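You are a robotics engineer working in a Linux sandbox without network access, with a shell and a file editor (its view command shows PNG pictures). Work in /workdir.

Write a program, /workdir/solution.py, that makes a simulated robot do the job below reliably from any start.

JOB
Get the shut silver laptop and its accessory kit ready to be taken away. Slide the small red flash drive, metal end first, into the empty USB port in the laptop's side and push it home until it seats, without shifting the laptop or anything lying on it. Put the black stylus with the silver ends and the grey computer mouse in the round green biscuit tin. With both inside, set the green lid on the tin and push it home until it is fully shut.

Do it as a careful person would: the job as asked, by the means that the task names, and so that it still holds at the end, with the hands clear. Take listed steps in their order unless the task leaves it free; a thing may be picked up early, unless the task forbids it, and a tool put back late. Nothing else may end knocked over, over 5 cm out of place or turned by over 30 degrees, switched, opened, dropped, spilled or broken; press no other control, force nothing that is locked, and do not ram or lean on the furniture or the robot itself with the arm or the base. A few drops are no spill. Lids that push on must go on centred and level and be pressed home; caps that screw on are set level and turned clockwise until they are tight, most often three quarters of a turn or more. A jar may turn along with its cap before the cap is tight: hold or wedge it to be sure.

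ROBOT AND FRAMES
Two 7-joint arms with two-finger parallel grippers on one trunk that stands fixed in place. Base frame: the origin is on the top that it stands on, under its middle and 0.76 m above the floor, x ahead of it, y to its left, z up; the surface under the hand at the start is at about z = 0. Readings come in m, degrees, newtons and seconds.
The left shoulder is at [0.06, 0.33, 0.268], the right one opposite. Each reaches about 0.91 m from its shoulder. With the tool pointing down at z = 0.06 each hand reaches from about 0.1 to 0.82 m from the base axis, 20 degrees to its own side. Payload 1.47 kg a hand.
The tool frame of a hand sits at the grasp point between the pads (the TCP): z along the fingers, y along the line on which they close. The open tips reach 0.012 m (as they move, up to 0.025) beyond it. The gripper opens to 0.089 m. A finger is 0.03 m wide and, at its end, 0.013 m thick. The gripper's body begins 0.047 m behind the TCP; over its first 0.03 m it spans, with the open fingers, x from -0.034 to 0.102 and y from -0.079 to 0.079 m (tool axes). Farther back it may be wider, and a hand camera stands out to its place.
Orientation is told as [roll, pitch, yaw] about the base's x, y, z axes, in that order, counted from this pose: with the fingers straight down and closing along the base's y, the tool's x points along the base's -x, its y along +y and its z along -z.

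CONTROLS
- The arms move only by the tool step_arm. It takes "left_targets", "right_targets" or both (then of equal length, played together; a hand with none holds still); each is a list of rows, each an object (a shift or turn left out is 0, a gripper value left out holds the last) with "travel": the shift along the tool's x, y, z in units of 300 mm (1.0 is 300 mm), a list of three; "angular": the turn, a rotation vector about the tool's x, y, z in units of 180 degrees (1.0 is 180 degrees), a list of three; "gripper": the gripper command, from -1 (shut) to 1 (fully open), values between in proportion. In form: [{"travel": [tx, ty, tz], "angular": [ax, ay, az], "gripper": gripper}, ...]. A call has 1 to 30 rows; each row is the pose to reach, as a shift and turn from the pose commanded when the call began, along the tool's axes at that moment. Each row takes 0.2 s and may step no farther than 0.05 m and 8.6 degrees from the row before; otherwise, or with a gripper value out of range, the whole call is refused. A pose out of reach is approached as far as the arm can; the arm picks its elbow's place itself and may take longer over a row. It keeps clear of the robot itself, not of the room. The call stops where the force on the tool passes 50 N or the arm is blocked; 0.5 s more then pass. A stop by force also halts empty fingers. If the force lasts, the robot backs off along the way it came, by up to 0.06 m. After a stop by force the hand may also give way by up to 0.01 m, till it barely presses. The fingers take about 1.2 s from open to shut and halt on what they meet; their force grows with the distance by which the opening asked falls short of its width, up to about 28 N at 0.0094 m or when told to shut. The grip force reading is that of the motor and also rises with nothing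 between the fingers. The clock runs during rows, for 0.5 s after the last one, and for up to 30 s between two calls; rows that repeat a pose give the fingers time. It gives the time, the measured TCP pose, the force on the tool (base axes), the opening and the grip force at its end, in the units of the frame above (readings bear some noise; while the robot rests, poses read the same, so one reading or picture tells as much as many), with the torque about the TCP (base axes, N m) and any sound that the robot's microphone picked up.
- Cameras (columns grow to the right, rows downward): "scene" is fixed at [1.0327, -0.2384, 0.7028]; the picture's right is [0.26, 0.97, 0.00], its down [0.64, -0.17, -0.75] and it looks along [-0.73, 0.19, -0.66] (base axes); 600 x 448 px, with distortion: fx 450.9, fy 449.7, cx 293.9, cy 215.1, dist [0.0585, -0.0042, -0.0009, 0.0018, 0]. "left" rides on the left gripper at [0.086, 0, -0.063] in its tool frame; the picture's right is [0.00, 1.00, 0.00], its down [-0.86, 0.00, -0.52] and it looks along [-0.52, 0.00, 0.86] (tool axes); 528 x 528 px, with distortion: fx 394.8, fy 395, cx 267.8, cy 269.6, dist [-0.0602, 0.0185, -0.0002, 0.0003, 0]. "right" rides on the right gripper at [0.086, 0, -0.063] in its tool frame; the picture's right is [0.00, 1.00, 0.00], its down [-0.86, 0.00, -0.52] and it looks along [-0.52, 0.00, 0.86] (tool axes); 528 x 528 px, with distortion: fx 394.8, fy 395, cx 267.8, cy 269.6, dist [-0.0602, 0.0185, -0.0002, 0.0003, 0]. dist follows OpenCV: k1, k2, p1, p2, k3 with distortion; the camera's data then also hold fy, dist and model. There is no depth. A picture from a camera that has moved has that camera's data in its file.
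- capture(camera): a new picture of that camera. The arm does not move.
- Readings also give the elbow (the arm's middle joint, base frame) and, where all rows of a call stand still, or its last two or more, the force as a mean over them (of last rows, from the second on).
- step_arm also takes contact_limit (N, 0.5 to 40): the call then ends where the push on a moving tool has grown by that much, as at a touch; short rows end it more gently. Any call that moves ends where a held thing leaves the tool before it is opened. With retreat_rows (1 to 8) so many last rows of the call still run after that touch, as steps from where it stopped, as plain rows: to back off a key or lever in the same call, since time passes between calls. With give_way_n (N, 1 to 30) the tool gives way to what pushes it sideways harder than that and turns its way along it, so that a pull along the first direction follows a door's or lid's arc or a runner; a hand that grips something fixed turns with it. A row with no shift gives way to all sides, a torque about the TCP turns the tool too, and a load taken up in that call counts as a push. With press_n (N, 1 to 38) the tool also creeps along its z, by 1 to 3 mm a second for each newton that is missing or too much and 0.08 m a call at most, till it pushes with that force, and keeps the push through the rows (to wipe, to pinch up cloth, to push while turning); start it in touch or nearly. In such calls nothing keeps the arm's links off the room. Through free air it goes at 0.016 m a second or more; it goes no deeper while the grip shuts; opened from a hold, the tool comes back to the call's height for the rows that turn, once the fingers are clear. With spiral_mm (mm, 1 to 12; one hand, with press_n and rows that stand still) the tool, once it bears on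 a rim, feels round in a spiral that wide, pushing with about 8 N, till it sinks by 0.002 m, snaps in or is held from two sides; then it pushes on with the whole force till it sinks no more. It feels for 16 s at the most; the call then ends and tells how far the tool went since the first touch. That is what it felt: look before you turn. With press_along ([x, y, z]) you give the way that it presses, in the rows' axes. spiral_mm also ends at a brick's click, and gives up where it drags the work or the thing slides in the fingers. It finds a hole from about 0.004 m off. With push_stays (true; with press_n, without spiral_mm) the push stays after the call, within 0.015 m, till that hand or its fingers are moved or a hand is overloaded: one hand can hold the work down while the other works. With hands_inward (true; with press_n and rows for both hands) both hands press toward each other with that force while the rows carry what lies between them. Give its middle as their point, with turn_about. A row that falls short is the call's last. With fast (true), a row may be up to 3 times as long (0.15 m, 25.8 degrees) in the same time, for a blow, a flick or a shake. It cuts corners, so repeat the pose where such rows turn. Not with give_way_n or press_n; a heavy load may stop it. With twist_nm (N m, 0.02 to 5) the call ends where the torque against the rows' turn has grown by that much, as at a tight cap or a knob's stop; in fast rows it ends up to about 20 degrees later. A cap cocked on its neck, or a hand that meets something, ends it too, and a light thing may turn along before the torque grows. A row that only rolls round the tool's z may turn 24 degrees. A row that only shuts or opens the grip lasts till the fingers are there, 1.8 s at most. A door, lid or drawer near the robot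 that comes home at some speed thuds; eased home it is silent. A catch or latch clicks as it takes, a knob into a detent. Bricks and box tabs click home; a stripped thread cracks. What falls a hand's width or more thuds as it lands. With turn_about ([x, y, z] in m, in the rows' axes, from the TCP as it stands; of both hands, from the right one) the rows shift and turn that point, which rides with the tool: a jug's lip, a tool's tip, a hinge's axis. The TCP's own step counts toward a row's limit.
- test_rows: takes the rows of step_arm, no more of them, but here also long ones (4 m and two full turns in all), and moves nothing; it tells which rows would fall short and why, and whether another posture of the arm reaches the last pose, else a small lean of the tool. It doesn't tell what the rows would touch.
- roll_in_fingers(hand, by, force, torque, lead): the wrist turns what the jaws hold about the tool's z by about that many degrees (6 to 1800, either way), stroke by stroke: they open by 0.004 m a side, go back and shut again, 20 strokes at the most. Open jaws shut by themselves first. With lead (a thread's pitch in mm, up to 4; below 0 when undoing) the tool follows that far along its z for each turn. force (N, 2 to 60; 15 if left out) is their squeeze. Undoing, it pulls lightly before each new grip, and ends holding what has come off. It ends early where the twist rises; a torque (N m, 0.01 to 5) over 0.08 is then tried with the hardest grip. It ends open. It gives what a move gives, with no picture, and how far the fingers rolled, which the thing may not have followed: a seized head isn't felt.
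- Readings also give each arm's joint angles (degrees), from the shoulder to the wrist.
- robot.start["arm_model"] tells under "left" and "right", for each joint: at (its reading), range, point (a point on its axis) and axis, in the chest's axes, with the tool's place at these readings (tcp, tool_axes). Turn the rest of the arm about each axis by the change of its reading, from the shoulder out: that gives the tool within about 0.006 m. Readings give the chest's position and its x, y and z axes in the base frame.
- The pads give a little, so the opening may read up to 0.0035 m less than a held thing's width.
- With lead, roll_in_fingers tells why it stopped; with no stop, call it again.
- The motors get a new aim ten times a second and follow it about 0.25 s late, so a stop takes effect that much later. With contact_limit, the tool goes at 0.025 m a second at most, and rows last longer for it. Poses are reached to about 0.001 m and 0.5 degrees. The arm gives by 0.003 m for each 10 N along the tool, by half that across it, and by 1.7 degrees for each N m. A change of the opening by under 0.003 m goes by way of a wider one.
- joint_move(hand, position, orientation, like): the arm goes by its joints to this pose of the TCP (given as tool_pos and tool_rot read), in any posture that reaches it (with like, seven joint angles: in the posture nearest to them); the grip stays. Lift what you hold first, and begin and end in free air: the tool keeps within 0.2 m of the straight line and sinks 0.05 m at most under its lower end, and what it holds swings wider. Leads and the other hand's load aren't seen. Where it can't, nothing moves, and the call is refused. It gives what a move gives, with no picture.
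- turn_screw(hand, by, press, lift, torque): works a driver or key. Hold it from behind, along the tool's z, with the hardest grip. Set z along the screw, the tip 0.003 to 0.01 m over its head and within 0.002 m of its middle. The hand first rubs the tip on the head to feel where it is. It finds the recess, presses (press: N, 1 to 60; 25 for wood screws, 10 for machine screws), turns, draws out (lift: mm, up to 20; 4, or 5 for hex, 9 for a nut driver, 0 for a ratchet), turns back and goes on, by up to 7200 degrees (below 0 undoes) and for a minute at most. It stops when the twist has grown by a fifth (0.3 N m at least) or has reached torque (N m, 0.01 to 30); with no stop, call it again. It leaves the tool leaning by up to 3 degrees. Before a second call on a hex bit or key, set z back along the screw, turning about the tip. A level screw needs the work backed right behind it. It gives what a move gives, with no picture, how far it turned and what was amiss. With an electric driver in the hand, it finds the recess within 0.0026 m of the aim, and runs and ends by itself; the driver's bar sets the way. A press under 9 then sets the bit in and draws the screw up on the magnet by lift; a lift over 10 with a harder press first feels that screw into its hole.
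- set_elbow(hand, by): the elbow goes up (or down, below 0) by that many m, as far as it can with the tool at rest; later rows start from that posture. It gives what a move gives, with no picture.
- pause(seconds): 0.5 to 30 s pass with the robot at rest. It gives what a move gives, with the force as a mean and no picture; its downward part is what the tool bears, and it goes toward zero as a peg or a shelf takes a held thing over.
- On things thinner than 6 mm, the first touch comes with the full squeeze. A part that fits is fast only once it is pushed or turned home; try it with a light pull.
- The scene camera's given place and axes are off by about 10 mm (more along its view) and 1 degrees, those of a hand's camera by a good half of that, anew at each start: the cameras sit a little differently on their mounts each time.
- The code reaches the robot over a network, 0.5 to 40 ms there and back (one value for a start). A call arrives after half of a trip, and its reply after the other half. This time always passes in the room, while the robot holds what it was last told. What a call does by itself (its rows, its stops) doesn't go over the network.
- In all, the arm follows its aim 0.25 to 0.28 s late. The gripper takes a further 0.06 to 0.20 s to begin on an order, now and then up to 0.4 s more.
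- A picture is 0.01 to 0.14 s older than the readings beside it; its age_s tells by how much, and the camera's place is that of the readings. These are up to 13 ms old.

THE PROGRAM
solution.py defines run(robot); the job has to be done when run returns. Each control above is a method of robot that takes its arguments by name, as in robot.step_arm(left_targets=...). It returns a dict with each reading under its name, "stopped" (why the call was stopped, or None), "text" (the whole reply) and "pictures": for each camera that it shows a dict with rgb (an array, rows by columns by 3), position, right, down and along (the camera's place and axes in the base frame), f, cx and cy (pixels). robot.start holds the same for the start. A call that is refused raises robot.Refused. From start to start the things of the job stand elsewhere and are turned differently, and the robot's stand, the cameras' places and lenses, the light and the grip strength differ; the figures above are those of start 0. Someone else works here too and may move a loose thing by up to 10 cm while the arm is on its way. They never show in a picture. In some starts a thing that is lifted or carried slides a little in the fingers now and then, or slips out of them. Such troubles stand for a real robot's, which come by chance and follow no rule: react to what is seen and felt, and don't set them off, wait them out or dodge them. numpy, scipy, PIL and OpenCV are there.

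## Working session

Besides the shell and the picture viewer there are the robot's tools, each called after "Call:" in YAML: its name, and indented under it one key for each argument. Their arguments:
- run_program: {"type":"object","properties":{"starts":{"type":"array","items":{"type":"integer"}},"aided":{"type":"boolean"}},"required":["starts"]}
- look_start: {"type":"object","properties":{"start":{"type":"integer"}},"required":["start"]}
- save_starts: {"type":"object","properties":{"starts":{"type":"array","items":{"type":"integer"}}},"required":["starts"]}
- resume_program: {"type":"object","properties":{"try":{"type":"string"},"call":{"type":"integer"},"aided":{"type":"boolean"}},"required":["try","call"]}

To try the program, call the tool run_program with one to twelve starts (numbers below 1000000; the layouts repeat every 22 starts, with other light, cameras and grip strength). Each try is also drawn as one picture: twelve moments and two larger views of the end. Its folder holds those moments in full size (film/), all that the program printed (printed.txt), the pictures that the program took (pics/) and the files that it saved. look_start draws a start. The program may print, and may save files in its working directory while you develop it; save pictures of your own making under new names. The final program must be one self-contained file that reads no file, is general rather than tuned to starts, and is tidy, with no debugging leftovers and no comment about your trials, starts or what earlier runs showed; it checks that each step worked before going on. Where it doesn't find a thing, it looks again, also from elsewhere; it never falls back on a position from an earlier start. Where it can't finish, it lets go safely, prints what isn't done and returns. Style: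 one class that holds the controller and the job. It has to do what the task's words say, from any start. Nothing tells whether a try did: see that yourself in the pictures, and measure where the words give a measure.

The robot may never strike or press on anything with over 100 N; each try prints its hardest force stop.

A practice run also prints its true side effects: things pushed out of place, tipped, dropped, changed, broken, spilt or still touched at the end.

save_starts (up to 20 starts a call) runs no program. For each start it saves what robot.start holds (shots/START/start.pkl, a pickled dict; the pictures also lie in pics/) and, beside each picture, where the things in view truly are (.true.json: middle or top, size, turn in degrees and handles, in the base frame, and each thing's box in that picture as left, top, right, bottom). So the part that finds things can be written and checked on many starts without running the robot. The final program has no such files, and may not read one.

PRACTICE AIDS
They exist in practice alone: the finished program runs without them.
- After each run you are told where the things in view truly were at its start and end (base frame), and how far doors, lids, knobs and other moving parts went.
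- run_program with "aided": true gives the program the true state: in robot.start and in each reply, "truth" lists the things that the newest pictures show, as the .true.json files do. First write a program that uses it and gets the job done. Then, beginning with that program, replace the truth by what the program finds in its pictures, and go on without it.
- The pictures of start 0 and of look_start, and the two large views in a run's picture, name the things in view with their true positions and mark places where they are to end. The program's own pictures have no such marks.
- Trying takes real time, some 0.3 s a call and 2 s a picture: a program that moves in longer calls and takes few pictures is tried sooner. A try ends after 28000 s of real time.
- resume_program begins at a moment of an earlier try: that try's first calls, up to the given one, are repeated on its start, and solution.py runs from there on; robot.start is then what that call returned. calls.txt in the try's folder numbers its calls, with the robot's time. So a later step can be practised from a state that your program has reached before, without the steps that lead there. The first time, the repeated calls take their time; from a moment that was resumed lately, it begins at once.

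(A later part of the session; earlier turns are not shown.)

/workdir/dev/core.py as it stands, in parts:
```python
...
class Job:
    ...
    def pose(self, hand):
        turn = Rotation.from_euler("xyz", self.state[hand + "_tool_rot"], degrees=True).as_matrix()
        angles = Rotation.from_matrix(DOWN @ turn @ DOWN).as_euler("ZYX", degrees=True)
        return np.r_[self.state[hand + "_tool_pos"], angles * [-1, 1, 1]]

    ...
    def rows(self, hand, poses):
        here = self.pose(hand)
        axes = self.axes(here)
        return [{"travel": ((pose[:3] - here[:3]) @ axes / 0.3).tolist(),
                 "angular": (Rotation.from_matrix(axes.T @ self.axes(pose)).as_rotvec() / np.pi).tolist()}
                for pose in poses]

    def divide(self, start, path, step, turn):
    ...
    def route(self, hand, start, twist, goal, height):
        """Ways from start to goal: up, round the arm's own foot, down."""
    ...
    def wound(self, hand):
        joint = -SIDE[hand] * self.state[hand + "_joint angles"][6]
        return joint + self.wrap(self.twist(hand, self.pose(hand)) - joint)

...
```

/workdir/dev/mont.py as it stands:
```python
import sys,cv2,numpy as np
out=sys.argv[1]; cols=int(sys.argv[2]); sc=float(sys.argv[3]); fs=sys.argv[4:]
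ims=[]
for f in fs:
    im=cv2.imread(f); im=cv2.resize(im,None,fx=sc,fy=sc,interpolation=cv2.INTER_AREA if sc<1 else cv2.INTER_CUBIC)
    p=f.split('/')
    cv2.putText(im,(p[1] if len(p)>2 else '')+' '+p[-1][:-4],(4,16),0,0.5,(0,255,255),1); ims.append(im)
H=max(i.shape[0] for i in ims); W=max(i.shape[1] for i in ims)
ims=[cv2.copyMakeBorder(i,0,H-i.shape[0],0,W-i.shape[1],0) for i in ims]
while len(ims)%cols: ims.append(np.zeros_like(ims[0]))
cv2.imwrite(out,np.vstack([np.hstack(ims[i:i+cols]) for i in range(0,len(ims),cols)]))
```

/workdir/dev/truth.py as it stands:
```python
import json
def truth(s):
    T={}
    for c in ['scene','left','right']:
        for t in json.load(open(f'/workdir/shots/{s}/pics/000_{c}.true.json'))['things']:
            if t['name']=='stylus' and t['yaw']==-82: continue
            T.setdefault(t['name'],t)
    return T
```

```bash
cd /workdir; python3 - <<'E'
import pickle,numpy as np
np.set_printoptions(precision=3,suppress=True,linewidth=200)
import sys; sys.path.insert(0,'dev')
from truth import truth
for k in range(22):
    T=truth(k); s=pickle.load(open(f'shots/{k}/start.pkl','rb'))
    f=lambda n:(f"({T[n]['centre'][0]:.3f},{T[n]['centre'][1]:.3f},{T[n]['yaw']:.0f})" if n in T else '?')
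    print(k,'tin',f('biscuit tin'),'mou',f('computer mouse'),'sty',f('stylus'),'lap',f('laptop'),'L',np.array(s['left_tool_pos']),s['left_tool_rot'][2],'R',np.array(s['right_tool_pos']),s['right_tool_rot'][2])
for k in range(22):
    s=pickle.load(open(f'shots/{k}/start.pkl','rb'))
    print(k,np.array(s['left_joint angles']).round(0),np.array(s['right_joint angles']).round(0), s['chest position'])
E
```

```text
0 tin (0.293,-0.083,-11) mou (0.079,-0.160,124) sty (0.601,-0.249,-160) lap (0.550,0.050,-85) L [0.389 0.044 0.296] 0.0 R [ 0.382 -0.26   0.338] 0.0
1 tin (0.191,-0.124,-168) mou (0.165,-0.528,-109) sty (0.420,-0.522,-180) lap ? L [0.448 0.429 0.279] 0.0 R [ 0.373 -0.521  0.327] 0.0
2 tin (0.281,0.082,-87) mou (0.087,-0.175,151) sty (0.438,-0.164,97) lap ? L [0.378 0.267 0.352] 0.0 R [ 0.372 -0.122  0.308] 0.0
3 tin (0.238,-0.015,-93) mou (0.154,-0.195,127) sty (0.544,0.030,7) lap (0.550,0.250,-85) L [0.412 0.21  0.301] 0.0 R [ 0.374 -0.117  0.346] 0.0
4 tin (0.208,-0.008,83) mou (0.455,-0.281,-98) sty (0.343,0.005,-88) lap ? L [0.371 0.127 0.342] 0.0 R [ 0.413 -0.208  0.295] -0.1
5 tin (0.298,0.012,174) mou (0.373,-0.189,-67) sty (0.162,-0.213,-109) lap (0.550,0.150,-85) L [0.433 0.162 0.282] 0.0 R [ 0.332 -0.208  0.363] 0.0
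6 tin (0.278,0.163,-90) mou (0.169,-0.222,-21) sty (0.576,-0.010,-29) lap (0.550,0.350,-85) L [0.468 0.458 0.272] 0.0 R [ 0.527 -0.02   0.281] 0.0
7 tin (0.240,0.078,101) mou (0.032,-0.205,70) sty (0.523,-0.151,-39) lap (0.500,0.200,-85) L [0.414 0.206 0.323] 0.0 R [ 0.367 -0.136  0.34 ] 0.0
8 tin (0.212,0.019,166) mou (0.198,-0.255,-29) sty (0.640,-0.207,19) lap (0.550,0.100,-85) L [0.439 0.148 0.271] 0.0 R [ 0.371 -0.277  0.303] 0.0
9 tin (0.204,0.061,-114) mou (0.073,-0.194,179) sty (0.576,-0.193,-48) lap ? L [0.374 0.117 0.372] 0.0 R [ 0.446 -0.219  0.357] 0.0
10 tin (0.180,-0.001,-87) mou (0.072,-0.189,112) sty (0.399,-0.213,-11) lap (0.550,0.150,-85) L [0.372 0.123 0.353] 0.0 R [ 0.333 -0.205  0.358] 0.0
11 tin (0.257,0.177,174) mou (0.102,-0.176,-108) sty (0.472,-0.045,-41) lap ? L [0.401 0.347 0.366] 0.0 R [0.463 0.01  0.278] 0.0
12 tin (0.209,-0.152,-172) mou (0.106,-0.518,-165) sty (0.319,-0.363,-86) lap ? L [0.448 0.429 0.305] 0.0 R [ 0.386 -0.453  0.359] 0.0
13 tin (0.307,0.209,-178) mou (0.151,-0.206,121) sty (0.169,0.017,-150) lap (0.550,0.350,-85) L [0.357 0.412 0.326] 0.0 R [ 0.391 -0.028  0.33 ] 0.0
14 tin (0.230,-0.030,-82) mou (0.142,-0.203,71) sty (0.380,-0.257,83) lap (0.550,0.250,-85) L [0.428 0.175 0.265] 0.0 R [ 0.452 -0.208  0.272] -0.1
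15 tin (0.194,0.046,0) mou (0.070,-0.166,-7) sty (0.225,-0.290,105) lap (0.500,0.100,-85) L [0.372 0.122 0.305] 0.0 R [ 0.414 -0.207  0.27 ] 0.0
16 tin (0.253,0.037,-31) mou (0.299,-0.156,105) sty (0.205,-0.243,-177) lap (0.550,0.150,-85) L [0.366 0.14  0.332] 0.0 R [ 0.364 -0.145  0.334] 0.0
17 tin (0.173,0.007,99) mou (0.058,-0.186,-30) sty (0.507,-0.067,43) lap (0.500,0.300,-85) L [0.394 0.242 0.302] 0.0 R [ 0.374 -0.117  0.335] 0.0
18 tin (0.226,0.079,-8) mou (0.107,-0.143,126) sty (0.542,-0.245,3) lap (0.550,0.150,-85) L [0.368 0.134 0.322] 0.0 R [ 0.348 -0.18   0.358] 0.0
19 tin (0.226,0.061,167) mou (0.178,-0.172,134) sty (0.351,-0.169,-164) lap (0.550,0.150,-85) L [0.431 0.169 0.277] 0.0 R [ 0.36  -0.153  0.364] 0.0
20 tin (0.162,0.024,-90) mou (0.459,-0.246,27) sty (0.187,-0.223,-119) lap (0.550,0.150,-85) L [0.434 0.16  0.298] 0.0 R [ 0.421 -0.192  0.285] 0.0
21 tin (0.234,0.103,91) mou (0.035,-0.144,18) sty (0.396,-0.109,-138) lap ? L [0.367 0.281 0.322] 0.0 R [ 0.443 -0.134  0.292] 0.0
0 [  32.   -8.    8.  115.    1.   74. -140.] [  74.  -44.  -41.  124.  -27.   91. -139.] [0.0, -0.0, 0.268]
1 [-55. -19.  35. 124.  11.  72. 156.] [-58. -24.  22. 122.   9.  80. 140.] [-0.0002, -0.0, 0.2681]
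2 [  33.  -31.  -16.  124.   -8.   86. -160.] [  52.  -21.  -15.  124.   -6.   76. -141.] [-0.0002, 0.0, 0.2679]
3 [  38.  -22.  -16.  126.   -6.   76. -156.] [  61.  -21.  -22.  117.   -8.   83. -138.] [0.0002, -0.0, 0.2679]
4 [  61.  -23.  -22.  119.   -8.   83. -139.] [  80.  -34.  -48.  125.  -25.   80. -138.] [0.0, 0.0, 0.2678]
5 [  40.  -14.  -14.  122.   -3.   71. -153.] [  62.  -40.  -25.  125.  -15.   92. -138.] [-0.0001, -0.0001, 0.2679]
6 [-24. -10.   6. 120.   1.  70. 162.] [  12.   18.   27.   87.   -8.   77. -141.] [0.0, 0.0001, 0.2679]
7 [  38.  -21.  -15.  121.   -6.   79. -156.] [  60.  -24.  -22.  120.   -9.   83. -139.] [-0.0001, -0.0001, 0.2679]
8 [  40.  -11.  -13.  121.   -3.   70. -152.] [  72.  -49.  -42.  132.  -30.   89. -138.] [-0.0001, -0.0001, 0.268]
9 [  60.  -20.  -21.  112.   -7.   87. -139.] [  97.  -38.  -57.  109.  -31.   93. -136.] [-0.0001, 0.0001, 0.2679]
10 [  52.  -21.  -14.  116.   -5.   84. -142.] [  62.  -39.  -25.  126.  -15.   91. -138.] [-0.0001, -0.0001, 0.2681]
11 [  76.  -50.  -46.  116.  -35.  101. -146.] [  31.   10.   10.   97.   -2.   74. -138.] [0.0, 0.0, 0.2681]
12 [-60. -20.  39. 120.  13.  77. 154.] [-63. -30.  31. 119.  15.  88. 144.] [-0.0, 0.0001, 0.2682]
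13 [-46. -37.  22. 131.  13.  84. 150.] [  81.   -8.  -36.  107.   -4.   79. -134.] [-0.0001, 0.0001, 0.268]
14 [  39.  -15.  -14.  126.   -4.   69. -154.] [  98.  -38.  -64.  121.  -34.   80. -133.] [-0.0, 0.0001, 0.268]
15 [  61.  -22.  -22.  124.   -8.   76. -138.] [  79.  -33.  -49.  129.  -25.   76. -138.] [-0.0001, -0.0001, 0.2682]
16 [  61.  -26.  -23.  122.  -10.   82. -138.] [  60.  -26.  -23.  123.  -10.   82. -139.] [-0.0001, 0.0, 0.268]
17 [  36.  -28.  -17.  130.   -8.   77. -158.] [  48.  -20.  -11.  119.   -4.   81. -142.] [-0.0002, 0.0, 0.2681]
18 [  61.  -24.  -23.  123.  -10.   80. -138.] [  62.  -33.  -24.  123.  -13.   88. -138.] [0.0, -0.0, 0.2681]
19 [  39.  -15.  -14.  124.   -4.   71. -153.] [  65.  -28.  -26.  118.  -12.   88. -137.] [-0.0001, 0.0001, 0.2681]
20 [  40.  -14.  -14.  119.   -3.   74. -153.] [  81.  -30.  -49.  124.  -22.   77. -139.] [-0.0002, 0.0001, 0.268]
21 [  68.  -47.  -39.  130.  -27.   90. -141.] [  55.  -10.  -25.  116.   -5.   73. -149.] [0.0, 0.0, 0.2681]
```

```bash
cd /workdir; cat > dev/e10.py <<'E'

def run(robot):
    import time
    j=Job(robot)
    def tst(hand,way,step=0.3,turn=80):
        poses=j.divide(j.pose(hand),way,step,turn)
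        try: t=robot.test_rows(**{hand+'_targets':j.rows(hand,poses)})['text']
        except robot.Refused as e: t='REF '+str(e)
        print(len(poses),t[:400])
    for way in j.route('left',j.pose('left'),j.wound('left'),np.array([0.12,0.75,0.32,-90,0,0.]),0.24):
        print(np.array(way).round(2)[[0,-1]]); tst('left',way)
    def jm(hand,p,o,like):
        t0=time.time(); s0=j.state['time']
        try:
            j.state=robot.joint_move(hand=hand,position=p,orientation=o,like=like)
            print(hand,p,o,np.round(j.state[hand+'_joint angles']),j.state[hand+'_tool_pos'],j.state['time']-s0,j.state['stopped'])
        except robot.Refused as e: print('REF',hand,p,o,e)
    jm('left',[0.42,0.33,0.32],[0,0,180],[0,-10,0,110,0,80,0])
    jm('left',[0.1,0.7,0.32],[0,0,-90],[-85,-10,0,110,0,80,0])
    for way in j.route('right',j.pose('right'),j.wound('right'),np.array([0.42,-0.22,0.3,75,15,0.]),0.24):
        print(np.array(way).round(2)[[0,-1]]); tst('right',way)
    jm('right',[0.42,-0.22,0.30],[0,0,75],[15,0,0,90,0,80,120])
    jm('right',[0.1,-0.7,0.32],[0,0,90],[-85,-10,0,110,0,80,0])
    jm('right',[0.1,0.1,0.32],[0,0,-90],[85,-10,0,110,0,80,0])
    jm('right',[0.5,-0.1,0.32],[0,0,0],[25,-10,0,110,0,80,-150])
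E
cat dev/core.py dev/e10.py > solution.py
```

```text
(no output)
```

Call:
run_program:
  starts: [0]

```text
start 0: the program ran to its end; ended at 22 s after 8 calls; force stops 0; side effects: none; picture: runs/013_start0/film.png
truly, at the start (base frame, m): stylus middle [0.601, -0.249, 0.005], turned -160.0 degrees; tin top [0.293, -0.083, 0.004], turned -11.0 degrees; computer mouse middle [0.079, -0.16, 0.019], turned 124.0 degrees; biscuit tin middle [0.293, -0.083, 0.043], turned -11.0 degrees; kitchen scale tare button middle [0.503, 0.035, 0.06], slid to -0.0 (shut 0.0, open 0.002); kitchen scale middle [0.589, 0.09, 0.053], turned -90.0 degrees; laptop lid middle [0.548, 0.05, 0.014], turned to -0.0 degrees (shut 0.0, open 105.0); notebook middle [0.59, 0.09, 0.037], turned 0.0 degrees; laptop middle [0.55, 0.05, 0.007], turned -85.0 degrees; notebook middle [0.59, 0.09, 0.025], turned 0.0 degrees; lid middle [0.28, 0.21, 0.017], turned -90.0 degrees; flash drive middle [0.486, -0.22, 0.004], turned -90.0 degrees; memory card middle [0.342, -0.415, 0.001], turned -20.0 degrees; memory card middle [0.625, -0.102, 0.009], turned 5.0 degrees; mug middle [0.48, -0.51, 0.053], turned 115.0 degrees; stylus stand middle [0.575, -0.41, 0.025], turned -90.0 degrees
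truly, at the end (base frame, m): stylus middle [0.601, -0.249, 0.005], turned -160.0 degrees; tin top [0.293, -0.083, 0.004], turned -11.0 degrees; computer mouse middle [0.079, -0.16, 0.019], turned 124.0 degrees; biscuit tin middle [0.293, -0.083, 0.043], turned -11.0 degrees; kitchen scale tare button middle [0.503, 0.035, 0.06], slid to -0.0 (shut 0.0, open 0.002); folded glasses middle [0.228, 0.77, 0.021], turned -86.0 degrees; memory card middle [0.625, -0.102, 0.009], turned 5.0 degrees; kitchen scale middle [0.589, 0.09, 0.053], turned -90.0 degrees; flash drive middle [0.486, -0.22, 0.004], turned -90.0 degrees; laptop lid middle [0.548, 0.05, 0.014], turned to -0.0 degrees (shut 0.0, open 105.0); notebook middle [0.59, 0.09, 0.037], turned 0.0 degrees; laptop middle [0.55, 0.05, 0.007], turned -85.0 degrees; notebook middle [0.59, 0.09, 0.025], turned 0.0 degrees; power bank middle [0.315, 0.67, 0.012], turned -90.0 degrees; stylus stand middle [0.575, -0.41, 0.025], turned -90.0 degrees; pencil middle [0.669, -0.444, 0.089], turned -9.0 degrees
truly, parts that move: kitchen scale tare button slides from 0 (shut) to 2 (open) mm: -0 at the start, -0 to -0 on the way, -0 at the end; laptop lid turns from 0 (shut) to 105 (open) degrees: -0 at the start, -0 to -0 on the way, -0 at the end
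[[3.9e-01 4.0e-02 3.0e-01 0.0e+00 0.0e+00 0.0e+00]
 [1.2e-01 7.5e-01 3.2e-01 2.7e+02 0.0e+00 0.0e+00]]
9 left hand would fall short: row 6, 7, 8, 9 (row 6: joint 7 at its end (1 is at the shoulder); short by 0.061 m and 149.0 degrees; another posture of the arm reaches the last pose)
left [0.42, 0.33, 0.32] [0, 0, 180] [  0. -23.  -0. 124.   0.  79.   0.] [0.4199, 0.33, 0.3197] 3.5 None
left [0.1, 0.7, 0.32] [0, 0, -90] [-81. -21.  -3. 122.  -1.  78.   7.] [0.0992, 0.7007, 0.3199] 2.3 None
[[ 3.80e-01 -2.60e-01  3.40e-01 -0.00e+00  0.00e+00  0.00e+00]
 [ 4.20e-01 -2.20e-01  3.00e-01 -2.85e+02  1.50e+01  0.00e+00]]
6 right hand would fall short: row 4, 5 (row 4: the arm would meet the robot's body; short by 0.004 m and 61.0 degrees; another posture of the arm reaches the last pose)
right [0.42, -0.22, 0.3] [0, 0, 75] [-10. -22.  23. 125.   9.  76. 114.] [0.4198, -0.2202, 0.3002] 5.7 None
right [0.1, -0.7, 0.32] [0, 0, 90] [-82. -21.  -1. 122.  -1.  78.   7.] [0.0997, -0.7, 0.3203] 2.9000000000000004 None
right [0.1, 0.1, 0.32] [0, 0, -90] [ 88.  -9.  -3. 112.  -0.  78.  -5.] [0.0997, 0.1005, 0.3201] 4.299999999999999 None
right [0.5, -0.1, 0.32] [0, 0, 0] [  28.    4.   -0.   98.   -0.   79. -152.] [0.5005, -0.0998, 0.32] 3.6000000000000014 None
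```

```bash
cd /workdir; cat > dev/core.py <<'E'
import cv2
import numpy as np
from scipy import ndimage
from scipy.optimize import least_squares
from scipy.spatial.transform import Rotation

HANDS = ("left", "right")
SIDE = {"left": 1, "right": -1}
DOWN = np.diag([-1.0, 1.0, -1.0])
UP = np.array([0.0, 0.0, 1.0])
CRUISE = 0.26


class Job:
    def __init__(self, robot):
        self.robot = robot
        self.state = robot.start
        self.shoulder = {h: np.array(robot.start["arm_model"][h]["point"][0][:2]) for h in HANDS}
        self.views = []
        for hand in HANDS:
            self.views.append(dict(robot.start["pictures"][hand], hand=hand, pose=self.pose(hand), width=self.width(hand)))

    @staticmethod
    def wrap(angle):
        return (angle + 180.0) % 360.0 - 180.0

    @staticmethod
    def axes(pose):
        angles = np.asarray(pose)[..., 3:] * [-1, 1, 1]
        return DOWN @ Rotation.from_euler("ZYX", angles, degrees=True).as_matrix()

    def pose(self, hand):
        turn = Rotation.from_euler("xyz", self.state[hand + "_tool_rot"], degrees=True).as_matrix()
        angles = Rotation.from_matrix(DOWN @ turn @ DOWN).as_euler("ZYX", degrees=True)
        return np.r_[self.state[hand + "_tool_pos"], angles * [-1, 1, 1]]

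    def width(self, hand):
        return self.state[hand + "_grip_width"]

    def bearing(self, hand, point):
        dx, dy = point[:2] - self.shoulder[hand]
        return np.degrees(np.arctan2(dy, dx))

    def twist(self, hand, pose):
        return self.wrap(self.bearing(hand, pose) - pose[3] + 180.0)

    def swing(self, hand, pose):
        side = SIDE[hand]
        like = [-side * self.bearing(hand, pose), -10, 0, 110, 0, 80, -side * self.twist(hand, pose)]
        turn = Rotation.from_matrix(self.axes(pose) @ DOWN).as_euler("xyz", degrees=True)
        try:
            self.state = self.robot.joint_move(hand=hand, position=pose[:3].tolist(), orientation=turn.tolist(),
                                               like=[float(q) for q in like])
        except self.robot.Refused as e:
            print('refused', hand, pose.round(2), e)
            return False
        return not self.state["stopped"]

    def look(self, hand):
        self.state = self.robot.pause(seconds=0.5)
        reply = self.robot.capture(camera=hand)
        view = dict(reply["pictures"][hand], hand=hand, pose=self.pose(hand), width=self.width(hand), truth=reply.get('truth'))
        self.views.append(view)
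        return view

    def park(self, hand):
        x, y = self.shoulder[hand]
        return self.swing(hand, np.array([x + 0.06, y + SIDE[hand] * 0.44, 0.34, -SIDE[hand] * 95.0, 0, 0]))

    def survey(self):
        stations = [(0.40, 0.25, 0.30, 85, 10, 0), (0.33, 0.13, 0.34, 180, 0, 0), (0.60, 0.12, 0.34, 170, 20, 0),
                    (0.42, 0.26, 0.26, 180, 10, 18), (0.42, 0.24, 0.26, 265, 0, -15), (0.60, 0.42, 0.36, 190, 20, 0),
                    (0.38, 0.52, 0.34, 180, 5, 0)]
        nearer = min(HANDS, key=lambda h: abs(self.pose(h)[1]))
        x, y = self.shoulder[nearer]
        self.swing(nearer, np.array([x + 0.34, y * 1.5, 0.34, 180, 0, 0]))
        self.park(nearer)
        for hand in sorted(HANDS, key=lambda h: h == nearer):
            side = SIDE[hand]
            for x, y, z, yaw, pitch, roll in stations:
                if self.swing(hand, np.array([x, side * y, z, -side * yaw, pitch, side * roll])):
                    self.look(hand)
            self.park(hand)
E
cat > dev/e9.py <<'E'

def run(robot):
    import pickle
    j=Job(robot)
    j.survey()
    pickle.dump(dict(views=j.views,start={k:v for k,v in robot.start.items() if k!='pictures'}),open('survey.pkl','wb'))
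    print(len(j.views))
E
cat dev/core.py dev/e9.py > solution.py
```

```text
(no output)
```

Call:
run_program:
  starts: [0,23]
  aided: true

```text
start 0: the program ran to its end; ended at 57 s after 46 calls; force stops 0; side effects: none; picture: runs/014_start0/film.png
truly, at the start (base frame, m): stylus middle [0.601, -0.249, 0.005], turned -160.0 degrees; tin top [0.293, -0.083, 0.004], turned -11.0 degrees; computer mouse middle [0.079, -0.16, 0.019], turned 124.0 degrees; biscuit tin middle [0.293, -0.083, 0.043], turned -11.0 degrees; kitchen scale tare button middle [0.503, 0.035, 0.06], slid to -0.0 (shut 0.0, open 0.002); kitchen scale middle [0.589, 0.09, 0.053], turned -90.0 degrees; laptop lid middle [0.548, 0.05, 0.014], turned to -0.0 degrees (shut 0.0, open 105.0); notebook middle [0.59, 0.09, 0.037], turned 0.0 degrees; laptop middle [0.55, 0.05, 0.007], turned -85.0 degrees; notebook middle [0.59, 0.09, 0.025], turned 0.0 degrees; lid middle [0.28, 0.21, 0.017], turned -90.0 degrees; flash drive middle [0.486, -0.22, 0.004], turned -90.0 degrees; memory card middle [0.342, -0.415, 0.001], turned -20.0 degrees; memory card middle [0.625, -0.102, 0.009], turned 5.0 degrees; mug middle [0.48, -0.51, 0.053], turned 115.0 degrees; stylus stand middle [0.575, -0.41, 0.025], turned -90.0 degrees
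truly, at the end (base frame, m): stylus middle [0.601, -0.249, 0.005], turned -160.0 degrees; tin top [0.293, -0.083, 0.004], turned -11.0 degrees; computer mouse middle [0.079, -0.16, 0.019], turned 124.0 degrees; biscuit tin middle [0.293, -0.083, 0.043], turned -11.0 degrees; folded glasses middle [0.228, 0.77, 0.021], turned -86.0 degrees; power bank middle [0.315, 0.67, 0.012], turned -90.0 degrees; stylus middle [0.262, -0.51, 0.005], turned -82.0 degrees
truly, parts that move: kitchen scale tare button slides from 0 (shut) to 2 (open) mm: -0 at the start, -0 to -0 on the way, -0 at the end; laptop lid turns from 0 (shut) to 105 (open) degrees: -0 at the start, -0 to -0 on the way, -0 at the end; kitchen timer dial turns from 0 (shut) to 355 (open) degrees: 0 at the start, 0 to 0 on the way, 0 at the end
16

start 23: the program ran to its end; ended at 54 s after 46 calls; force stops 0; side effects: none; picture: runs/014_start23/film.png
truly, at the start (base frame, m): stylus middle [0.42, -0.522, 0.005], turned -180.0 degrees; tin top [0.191, -0.124, 0.004], turned -167.0 degrees; computer mouse middle [0.165, -0.528, 0.019], turned -109.0 degrees; biscuit tin middle [0.191, -0.124, 0.043], turned -167.0 degrees; kitchen scale tare button middle [0.503, -0.065, 0.06], slid to -0.0 (shut 0.0, open 0.002); kitchen scale middle [0.589, -0.01, 0.053], turned -90.0 degrees; memory card middle [0.342, -0.515, 0.001], turned -20.0 degrees; notebook middle [0.59, -0.01, 0.037], turned 0.0 degrees; mug middle [0.48, -0.61, 0.053], turned 115.0 degrees; laptop lid middle [0.548, -0.05, 0.014], turned to -0.0 degrees (shut 0.0, open 105.0); notebook middle [0.59, -0.01, 0.025], turned 0.0 degrees; laptop middle [0.55, -0.05, 0.007], turned -85.0 degrees; stylus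 middle [0.262, -0.61, 0.005], turned -82.0 degrees; coaster middle [0.488, -0.626, 0.003], turned -90.0 degrees; stylus stand middle [0.575, -0.51, 0.025], turned -90.0 degrees; flash drive middle [0.486, -0.32, 0.004], turned -90.0 degrees
truly, at the end (base frame, m): stylus middle [0.42, -0.522, 0.005], turned -180.0 degrees; tin top [0.191, -0.124, 0.004], turned -167.0 degrees; computer mouse middle [0.165, -0.528, 0.019], turned -109.0 degrees; biscuit tin middle [0.191, -0.124, 0.043], turned -167.0 degrees; folded glasses middle [0.228, 0.67, 0.021], turned -86.0 degrees; glasses case middle [0.28, 0.85, 0.02], turned -80.0 degrees; stylus middle [0.262, -0.61, 0.005], turned -82.0 degrees; power bank middle [0.315, 0.57, 0.012], turned -90.0 degrees
truly, parts that move: kitchen scale tare button slides from 0 (shut) to 2 (open) mm: -0 at the start, -0 to -0 on the way, -0 at the end; laptop lid turns from 0 (shut) to 105 (open) degrees: -0 at the start, -0 to -0 on the way, -0 at the end
16
```

```bash
cd /workdir; ls runs/014_start0 runs/014_start0/pics; python3 dev/mont.py dev/m.png 5 0.7 $(ls runs/014_start23/pics/*.png | grep -v '/000_')
```

```text
runs/014_start0:
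calls.txt
film
film.png
pics
printed.txt
solution.py
survey.pkl

runs/014_start0/pics:
000_left.json
000_left.png
000_right.json
000_right.png
000_scene.json
000_scene.png
007_right.json
007_right.png
010_right.json
010_right.png
014_right.json
014_right.png
017_right.json
017_right.png
021_right.json
021_right.png
024_right.json
024_right.png
028_right.json
028_right.png
033_left.json
033_left.png
036_left.json
036_left.png
040_left.json
040_left.png
043_left.json
043_left.png
047_left.json
047_left.png
050_left.json
050_left.png
054_left.json
054_left.png
```

View /workdir/dev/m.png

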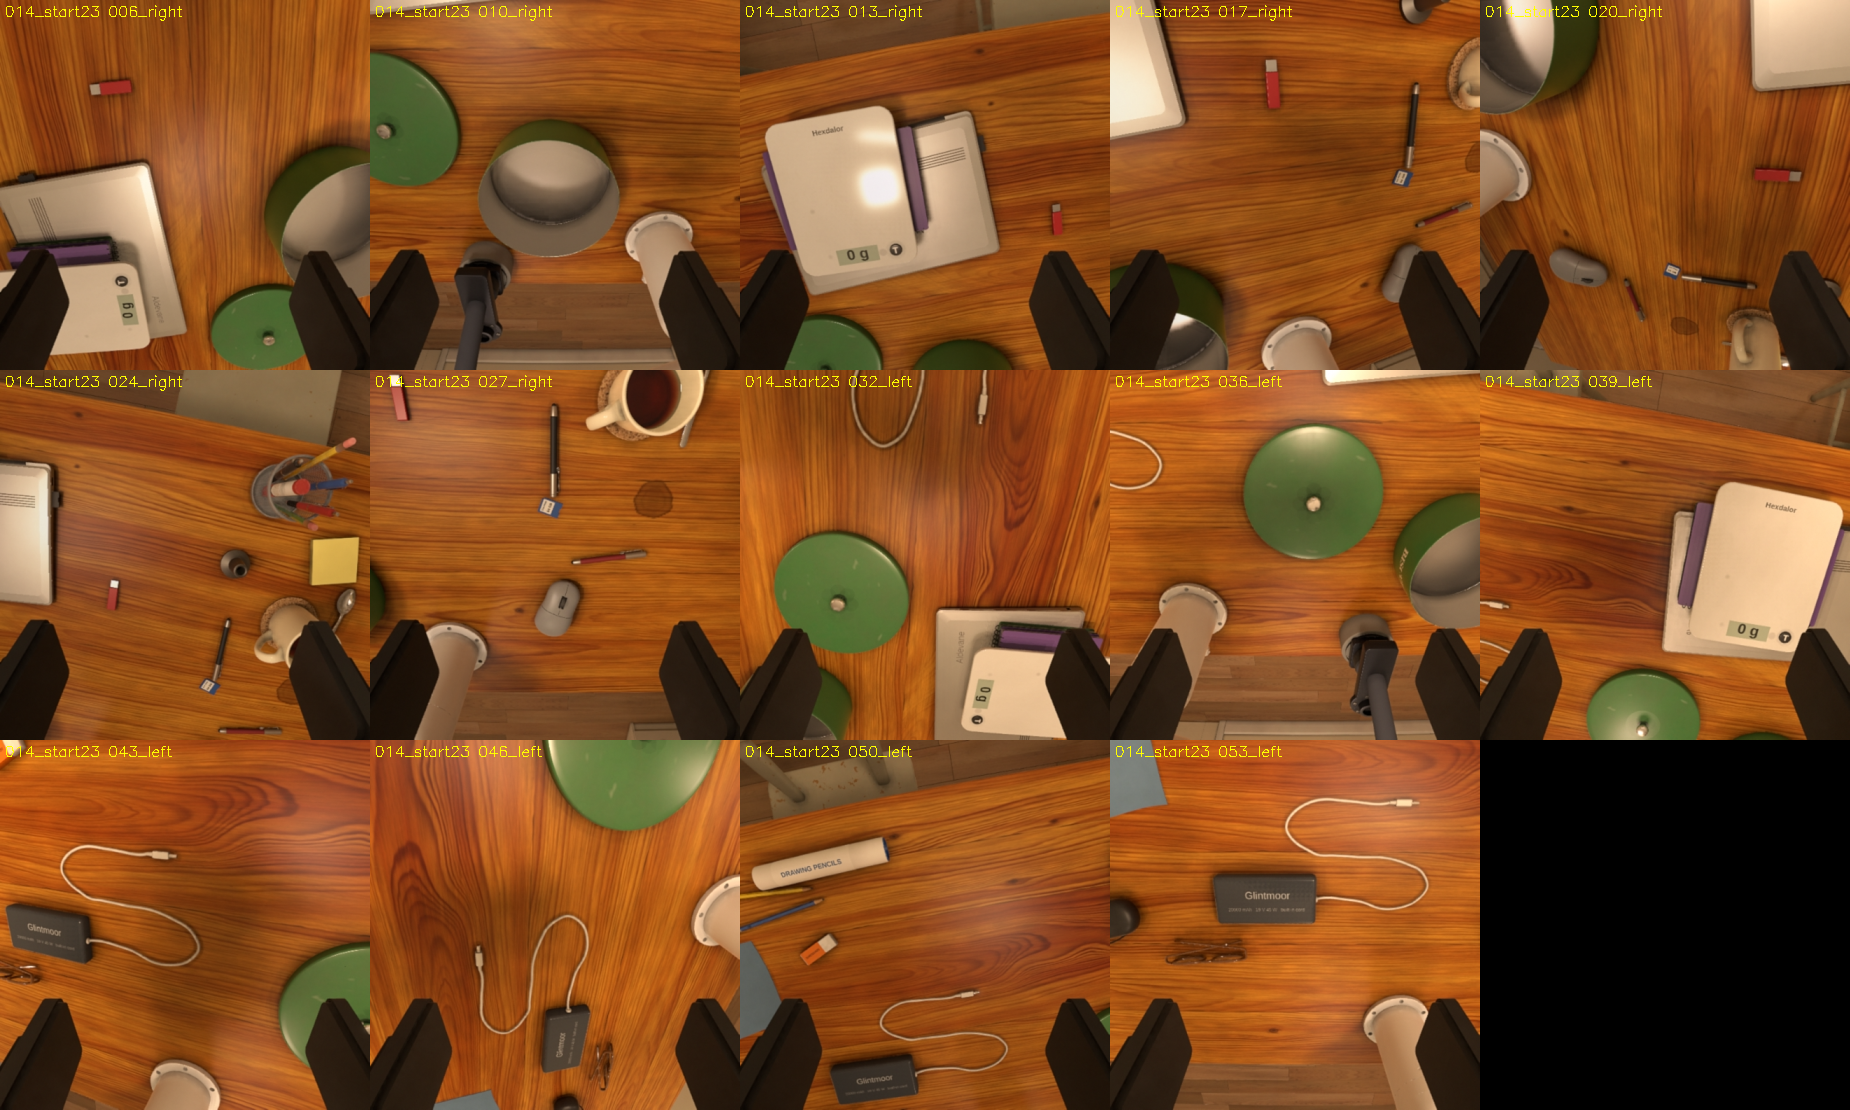

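Call:
run_program:
  starts: [25,26,29,34,35,39,42,22]
  aided: true

```text
start 25: the program ran to its end; ended at 58 s after 46 calls; force stops 0; side effects: none; picture: runs/015_start25/film.png
truly, at the start (base frame, m): stylus middle [0.544, 0.03, 0.005], turned 7.0 degrees; computer mouse middle [0.154, -0.195, 0.019], turned 127.0 degrees; biscuit tin middle [0.238, -0.015, 0.043], turned -93.0 degrees; kitchen scale tare button middle [0.503, 0.235, 0.06], slid to -0.0 (shut 0.0, open 0.002); kitchen scale middle [0.589, 0.29, 0.053], turned -90.0 degrees; laptop lid middle [0.548, 0.25, 0.014], turned to -0.0 degrees (shut 0.0, open 105.0); notebook middle [0.59, 0.29, 0.037], turned 0.0 degrees; laptop middle [0.55, 0.25, 0.007], turned -85.0 degrees; notebook middle [0.59, 0.29, 0.025], turned 0.0 degrees; memory card middle [0.625, 0.098, 0.009], turned 5.0 degrees; flash drive middle [0.486, -0.02, 0.004], turned -90.0 degrees; lid middle [0.28, 0.41, 0.017], turned -90.0 degrees; memory card middle [0.342, -0.215, 0.001], turned -20.0 degrees; mug middle [0.48, -0.31, 0.053], turned 115.0 degrees; stylus stand middle [0.575, -0.21, 0.025], turned -90.0 degrees; stylus middle [0.262, -0.31, 0.005], turned -82.0 degrees
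truly, at the end (base frame, m): stylus middle [0.544, 0.03, 0.005], turned 7.0 degrees; computer mouse middle [0.154, -0.195, 0.019], turned 127.0 degrees; biscuit tin middle [0.238, -0.015, 0.043], turned -93.0 degrees; power bank middle [0.315, 0.87, 0.012], turned -90.0 degrees; charging cord middle [0.373, 0.734, 0.002]
truly, parts that move: kitchen scale tare button slides from 0 (shut) to 2 (open) mm: -0 at the start, -0 to -0 on the way, -0 at the end; laptop lid turns from 0 (shut) to 105 (open) degrees: -0 at the start, -0 to -0 on the way, -0 at the end; kitchen timer dial turns from 0 (shut) to 355 (open) degrees: 0 at the start, 0 to 0 on the way, 0 at the end
16

start 26: the program ran to its end; ended at 59 s after 46 calls; force stops 0; side effects: none; picture: runs/015_start26/film.png
truly, at the start (base frame, m): stylus middle [0.343, 0.005, 0.005], turned -88.0 degrees; tin top [0.208, -0.008, 0.004], turned 83.0 degrees; computer mouse middle [0.455, -0.281, 0.019], turned -98.0 degrees; biscuit tin middle [0.208, -0.008, 0.043], turned 83.0 degrees; flash drive middle [0.486, -0.12, 0.004], turned -90.0 degrees; kitchen scale tare button middle [0.503, 0.135, 0.06], slid to -0.0 (shut 0.0, open 0.002); memory card middle [0.342, -0.315, 0.001], turned -20.0 degrees; mug middle [0.48, -0.41, 0.053], turned 115.0 degrees; stylus stand middle [0.575, -0.31, 0.025], turned -90.0 degrees; pencil middle [0.669, -0.344, 0.089], turned -9.0 degrees; coaster middle [0.487, -0.426, 0.003], turned -90.0 degrees; kitchen scale middle [0.589, 0.19, 0.053], turned -90.0 degrees; laptop lid middle [0.548, 0.15, 0.014], turned to -0.0 degrees (shut 0.0, open 105.0); pen middle [0.683, -0.372, 0.075], turned 49.0 degrees; marker pen middle [0.697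, -0.333, 0.072], turned 37.0 degrees; notebook middle [0.59, 0.19, 0.037], turned 0.0 degrees
truly, at the end (base frame, m): stylus middle [0.343, 0.005, 0.005], turned -88.0 degrees; tin top [0.208, -0.008, 0.004], turned 83.0 degrees; computer mouse middle [0.455, -0.281, 0.019], turned -98.0 degrees; biscuit tin middle [0.208, -0.008, 0.043], turned 83.0 degrees; folded glasses middle [0.228, 0.87, 0.021], turned -86.0 degrees; power bank middle [0.315, 0.77, 0.012], turned -90.0 degrees; charging cord middle [0.373, 0.634, 0.002]
truly, parts that move: kitchen scale tare button slides from 0 (shut) to 2 (open) mm: -0 at the start, -0 to -0 on the way, -0 at the end; laptop lid turns from 0 (shut) to 105 (open) degrees: -0 at the start, -0 to -0 on the way, -0 at the end; kitchen timer dial turns from 0 (shut) to 355 (open) degrees: 0 at the start, 0 to 0 on the way, 0 at the end
16

start 29: the program ran to its end; ended at 56 s after 46 calls; force stops 0; side effects: none; picture: runs/015_start29/film.png
truly, at the start (base frame, m): stylus middle [0.523, -0.151, 0.005], turned -39.0 degrees; computer mouse middle [0.032, -0.205, 0.019], turned 70.0 degrees; biscuit tin middle [0.24, 0.078, 0.043], turned 101.0 degrees; kitchen scale tare button middle [0.453, 0.185, 0.06], slid to -0.0 (shut 0.0, open 0.002); kitchen scale middle [0.539, 0.24, 0.053], turned -90.0 degrees; notebook middle [0.54, 0.24, 0.037], turned 0.0 degrees; notebook middle [0.54, 0.24, 0.025], turned 0.0 degrees; laptop lid middle [0.498, 0.2, 0.014], turned to -0.0 degrees (shut 0.0, open 105.0); laptop middle [0.5, 0.2, 0.007], turned -85.0 degrees; flash drive middle [0.436, -0.07, 0.004], turned -90.0 degrees; memory card middle [0.292, -0.265, 0.001], turned -20.0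 degrees; lid middle [0.23, 0.36, 0.017], turned -90.0 degrees; mug middle [0.43, -0.36, 0.053], turned 115.0 degrees; stylus stand middle [0.525, -0.26, 0.025], turned -90.0 degrees; pencil middle [0.619, -0.294, 0.089], turned -9.0 degrees; memory card middle [0.575, 0.048, 0.009], turned 5.0 degrees
truly, at the end (base frame, m): stylus middle [0.523, -0.151, 0.005], turned -39.0 degrees; computer mouse middle [0.032, -0.205, 0.019], turned 70.0 degrees; biscuit tin middle [0.24, 0.078, 0.043], turned 101.0 degrees; power bank middle [0.265, 0.82, 0.012], turned -90.0 degrees; charging cord middle [0.323, 0.684, 0.002]
truly, parts that move: kitchen scale tare button slides from 0 (shut) to 2 (open) mm: -0 at the start, -0 to -0 on the way, -0 at the end; laptop lid turns from 0 (shut) to 105 (open) degrees: -0 at the start, -0 to -0 on the way, -0 at the end; kitchen timer dial turns from 0 (shut) to 355 (open) degrees: 0 at the start, 0 to 0 on the way, 0 at the end
16

start 34: the program ran to its end; ended at 56 s after 46 calls; force stops 0; side effects: none; picture: runs/015_start34/film.png
truly, at the start (base frame, m): stylus middle [0.319, -0.363, 0.005], turned -86.0 degrees; tin top [0.209, -0.152, 0.004], turned -172.0 degrees; computer mouse middle [0.106, -0.518, 0.019], turned -165.0 degrees; biscuit tin middle [0.209, -0.152, 0.043], turned -172.0 degrees; kitchen scale tare button middle [0.503, -0.065, 0.06], slid to -0.0 (shut 0.0, open 0.002); kitchen scale middle [0.589, -0.01, 0.053], turned -90.0 degrees; notebook middle [0.59, -0.01, 0.037], turned 0.0 degrees; mug middle [0.48, -0.61, 0.053], turned 115.0 degrees; laptop lid middle [0.548, -0.05, 0.014], turned to -0.0 degrees (shut 0.0, open 105.0); notebook middle [0.59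, -0.01, 0.025], turned 0.0 degrees; memory card middle [0.342, -0.515, 0.001], turned -20.0 degrees; laptop middle [0.55, -0.05, 0.007], turned -85.0 degrees; stylus middle [0.262, -0.61, 0.005], turned -82.0 degrees; coaster middle [0.487, -0.626, 0.003], turned -90.0 degrees; lid middle [0.28, 0.11, 0.017], turned -90.0 degrees; stylus stand middle [0.575, -0.51, 0.025], turned -90.0 degrees
truly, at the end (base frame, m): stylus middle [0.319, -0.363, 0.005], turned -86.0 degrees; tin top [0.209, -0.152, 0.004], turned -172.0 degrees; computer mouse middle [0.106, -0.518, 0.019], turned -165.0 degrees; biscuit tin middle [0.209, -0.152, 0.043], turned -172.0 degrees; folded glasses middle [0.228, 0.67, 0.021], turned -86.0 degrees; glasses case middle [0.28, 0.85, 0.02], turned -80.0 degrees; stylus middle [0.262, -0.61, 0.005], turned -82.0 degrees; power bank middle [0.315, 0.57, 0.012], turned -90.0 degrees
truly, parts that move: kitchen scale tare button slides from 0 (shut) to 2 (open) mm: -0 at the start, -0 to -0 on the way, -0 at the end; laptop lid turns from 0 (shut) to 105 (open) degrees: -0 at the start, -0 to -0 on the way, -0 at the end
16

start 35: the program ran to its end; ended at 55 s after 46 calls; force stops 0; side effects: none; picture: runs/015_start35/film.png
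truly, at the start (base frame, m): stylus middle [0.169, 0.017, 0.005], turned -150.0 degrees; tin top [0.307, 0.209, 0.004], turned -178.0 degrees; computer mouse middle [0.151, -0.206, 0.019], turned 121.0 degrees; biscuit tin middle [0.307, 0.209, 0.043], turned -178.0 degrees; kitchen scale tare button middle [0.503, 0.335, 0.06], slid to -0.0 (shut 0.0, open 0.002); kitchen scale middle [0.589, 0.39, 0.053], turned -90.0 degrees; notebook middle [0.59, 0.39, 0.037], turned 0.0 degrees; notebook middle [0.59, 0.39, 0.025], turned 0.0 degrees; laptop lid middle [0.548, 0.35, 0.014], turned to -0.0 degrees (shut 0.0, open 105.0); lid middle [0.28, 0.51, 0.017], turned -90.0 degrees; laptop middle [0.55, 0.35, 0.007], turned -85.0 degrees; flash drive middle [0.486, 0.08, 0.004], turned -90.0 degrees; memory card middle [0.342, -0.115, 0.001], turned -20.0 degrees; mug middle [0.48, -0.21, 0.053], turned 115.0 degrees; stylus stand middle [0.575, -0.11, 0.025], turned -90.0 degrees; pencil middle [0.669, -0.144, 0.089], turned -9.0 degrees
truly, at the end (base frame, m): stylus middle [0.169, 0.017, 0.005], turned -150.0 degrees; tin top [0.307, 0.209, 0.004], turned -178.0 degrees; computer mouse middle [0.151, -0.206, 0.019], turned 121.0 degrees; biscuit tin middle [0.307, 0.209, 0.043], turned -178.0 degrees; charging cord middle [0.373, 0.834, 0.002]; lid middle [0.28, 0.51, 0.017], turned -90.0 degrees
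truly, parts that move: kitchen scale tare button slides from 0 (shut) to 2 (open) mm: -0 at the start, -0 to -0 on the way, -0 at the end; laptop lid turns from 0 (shut) to 105 (open) degrees: -0 at the start, -0 to -0 on the way, -0 at the end; kitchen timer dial turns from 0 (shut) to 355 (open) degrees: 0 at the start, 0 to 0 on the way, 0 at the end
16

start 39: the program ran to its end; ended at 58 s after 46 calls; force stops 0; side effects: none; picture: runs/015_start39/film.png
truly, at the start (base frame, m): stylus middle [0.507, -0.067, 0.005], turned 43.0 degrees; tin top [0.173, 0.007, 0.004], turned 99.0 degrees; computer mouse middle [0.058, -0.186, 0.019], turned -30.0 degrees; biscuit tin middle [0.173, 0.007, 0.043], turned 99.0 degrees; kitchen scale tare button middle [0.453, 0.285, 0.06], slid to -0.0 (shut 0.0, open 0.002); kitchen scale middle [0.539, 0.34, 0.053], turned -90.0 degrees; laptop lid middle [0.498, 0.3, 0.014], turned to -0.0 degrees (shut 0.0, open 105.0); notebook middle [0.54, 0.34, 0.037], turned 0.0 degrees; laptop middle [0.5, 0.3, 0.007], turned -85.0 degrees; notebook middle [0.54, 0.34, 0.025], turned 0.0 degrees; memory card middle [0.575, 0.148, 0.009], turned 5.0 degrees; flash drive middle [0.436, 0.03, 0.004], turned -90.0 degrees; mug middle [0.43, -0.26, 0.053], turned 115.0 degrees; pencil middle [0.619, -0.194, 0.089], turned -9.0 degrees; memory card middle [0.292, -0.165, 0.001], turned -20.0 degrees; stylus stand middle [0.525, -0.16, 0.025], turned -90.0 degrees
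truly, at the end (base frame, m): stylus middle [0.507, -0.067, 0.005], turned 43.0 degrees; tin top [0.173, 0.007, 0.004], turned 99.0 degrees; computer mouse middle [0.058, -0.186, 0.019], turned -30.0 degrees; biscuit tin middle [0.173, 0.007, 0.043], turned 99.0 degrees; charging cord middle [0.323, 0.784, 0.002]; charging plug middle [0.4, 0.726, 0.004], turned -180.0 degrees
truly, parts that move: kitchen scale tare button slides from 0 (shut) to 2 (open) mm: -0 at the start, -0 to -0 on the way, -0 at the end; laptop lid turns from 0 (shut) to 105 (open) degrees: -0 at the start, -0 to -0 on the way, -0 at the end; kitchen timer dial turns from 0 (shut) to 355 (open) degrees: 0 at the start, 0 to 0 on the way, 0 at the end
16

start 42: the program ran to its end; ended at 60 s after 46 calls; force stops 0; side effects: none; picture: runs/015_start42/film.png
truly, at the start (base frame, m): stylus middle [0.187, -0.223, 0.005], turned -119.0 degrees; tin top [0.162, 0.024, 0.004], turned -90.0 degrees; computer mouse middle [0.459, -0.246, 0.019], turned 27.0 degrees; biscuit tin middle [0.162, 0.024, 0.043], turned -90.0 degrees; kitchen scale tare button middle [0.503, 0.135, 0.06], slid to -0.0 (shut 0.0, open 0.002); kitchen scale middle [0.589, 0.19, 0.053], turned -90.0 degrees; laptop lid middle [0.548, 0.15, 0.014], turned to -0.0 degrees (shut 0.0, open 105.0); notebook middle [0.59, 0.19, 0.037], turned 0.0 degrees; flash drive middle [0.486, -0.12, 0.004], turned -90.0 degrees; notebook middle [0.59, 0.19, 0.025], turned 0.0 degrees; laptop middle [0.55, 0.15, 0.007], turned -85.0 degrees; memory card middle [0.342, -0.315, 0.001], turned -20.0 degrees; mug middle [0.48, -0.41, 0.053], turned 115.0 degrees; stylus stand middle [0.575, -0.31, 0.025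], turned -90.0 degrees; lid middle [0.28, 0.31, 0.017], turned -90.0 degrees; pencil middle [0.669, -0.344, 0.089], turned -9.0 degrees
truly, at the end (base frame, m): stylus middle [0.187, -0.223, 0.005], turned -119.0 degrees; tin top [0.162, 0.024, 0.004], turned -90.0 degrees; computer mouse middle [0.459, -0.246, 0.019], turned 27.0 degrees; biscuit tin middle [0.162, 0.024, 0.043], turned -90.0 degrees; folded glasses middle [0.228, 0.87, 0.021], turned -86.0 degrees; power bank middle [0.315, 0.77, 0.012], turned -90.0 degrees; charging cord middle [0.373, 0.634, 0.002]
truly, parts that move: kitchen scale tare button slides from 0 (shut) to 2 (open) mm: -0 at the start, -0 to -0 on the way, -0 at the end; laptop lid turns from 0 (shut) to 105 (open) degrees: -0 at the start, -0 to -0 on the way, -0 at the end; kitchen timer dial turns from 0 (shut) to 355 (open) degrees: 0 at the start, 0 to 0 on the way, 0 at the end
16

start 22: the program ran to its end; ended at 57 s after 46 calls; force stops 0; side effects: none; picture: runs/015_start22/film.png
truly, at the start (base frame, m): stylus middle [0.601, -0.249, 0.005], turned -160.0 degrees; tin top [0.293, -0.083, 0.004], turned -11.0 degrees; computer mouse middle [0.079, -0.16, 0.019], turned 124.0 degrees; biscuit tin middle [0.293, -0.083, 0.043], turned -11.0 degrees; kitchen scale tare button middle [0.503, 0.035, 0.06], slid to -0.0 (shut 0.0, open 0.002); kitchen scale middle [0.589, 0.09, 0.053], turned -90.0 degrees; lid middle [0.28, 0.21, 0.017], turned -90.0 degrees; notebook middle [0.59, 0.09, 0.037], turned 0.0 degrees; laptop lid middle [0.548, 0.05, 0.014], turned to -0.0 degrees (shut 0.0, open 105.0); notebook middle [0.59, 0.09, 0.025], turned 0.0 degrees; laptop middle [0.55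, 0.05, 0.007], turned -85.0 degrees; flash drive middle [0.486, -0.22, 0.004], turned -90.0 degrees; memory card middle [0.342, -0.415, 0.001], turned -20.0 degrees
truly, at the end (base frame, m): stylus middle [0.601, -0.249, 0.005], turned -160.0 degrees; tin top [0.293, -0.083, 0.004], turned -11.0 degrees; computer mouse middle [0.079, -0.16, 0.019], turned 124.0 degrees; biscuit tin middle [0.293, -0.083, 0.043], turned -11.0 degrees; folded glasses middle [0.228, 0.77, 0.021], turned -86.0 degrees; power bank middle [0.315, 0.67, 0.012], turned -90.0 degrees; stylus middle [0.262, -0.51, 0.005], turned -82.0 degrees
truly, parts that move: kitchen scale tare button slides from 0 (shut) to 2 (open) mm: -0 at the start, -0 to -0 on the way, -0 at the end; laptop lid turns from 0 (shut) to 105 (open) degrees: -0 at the start, -0 to -0 on the way, -0 at the end; kitchen timer dial turns from 0 (shut) to 355 (open) degrees: 0 at the start, 0 to 0 on the way, 0 at the end
16
```

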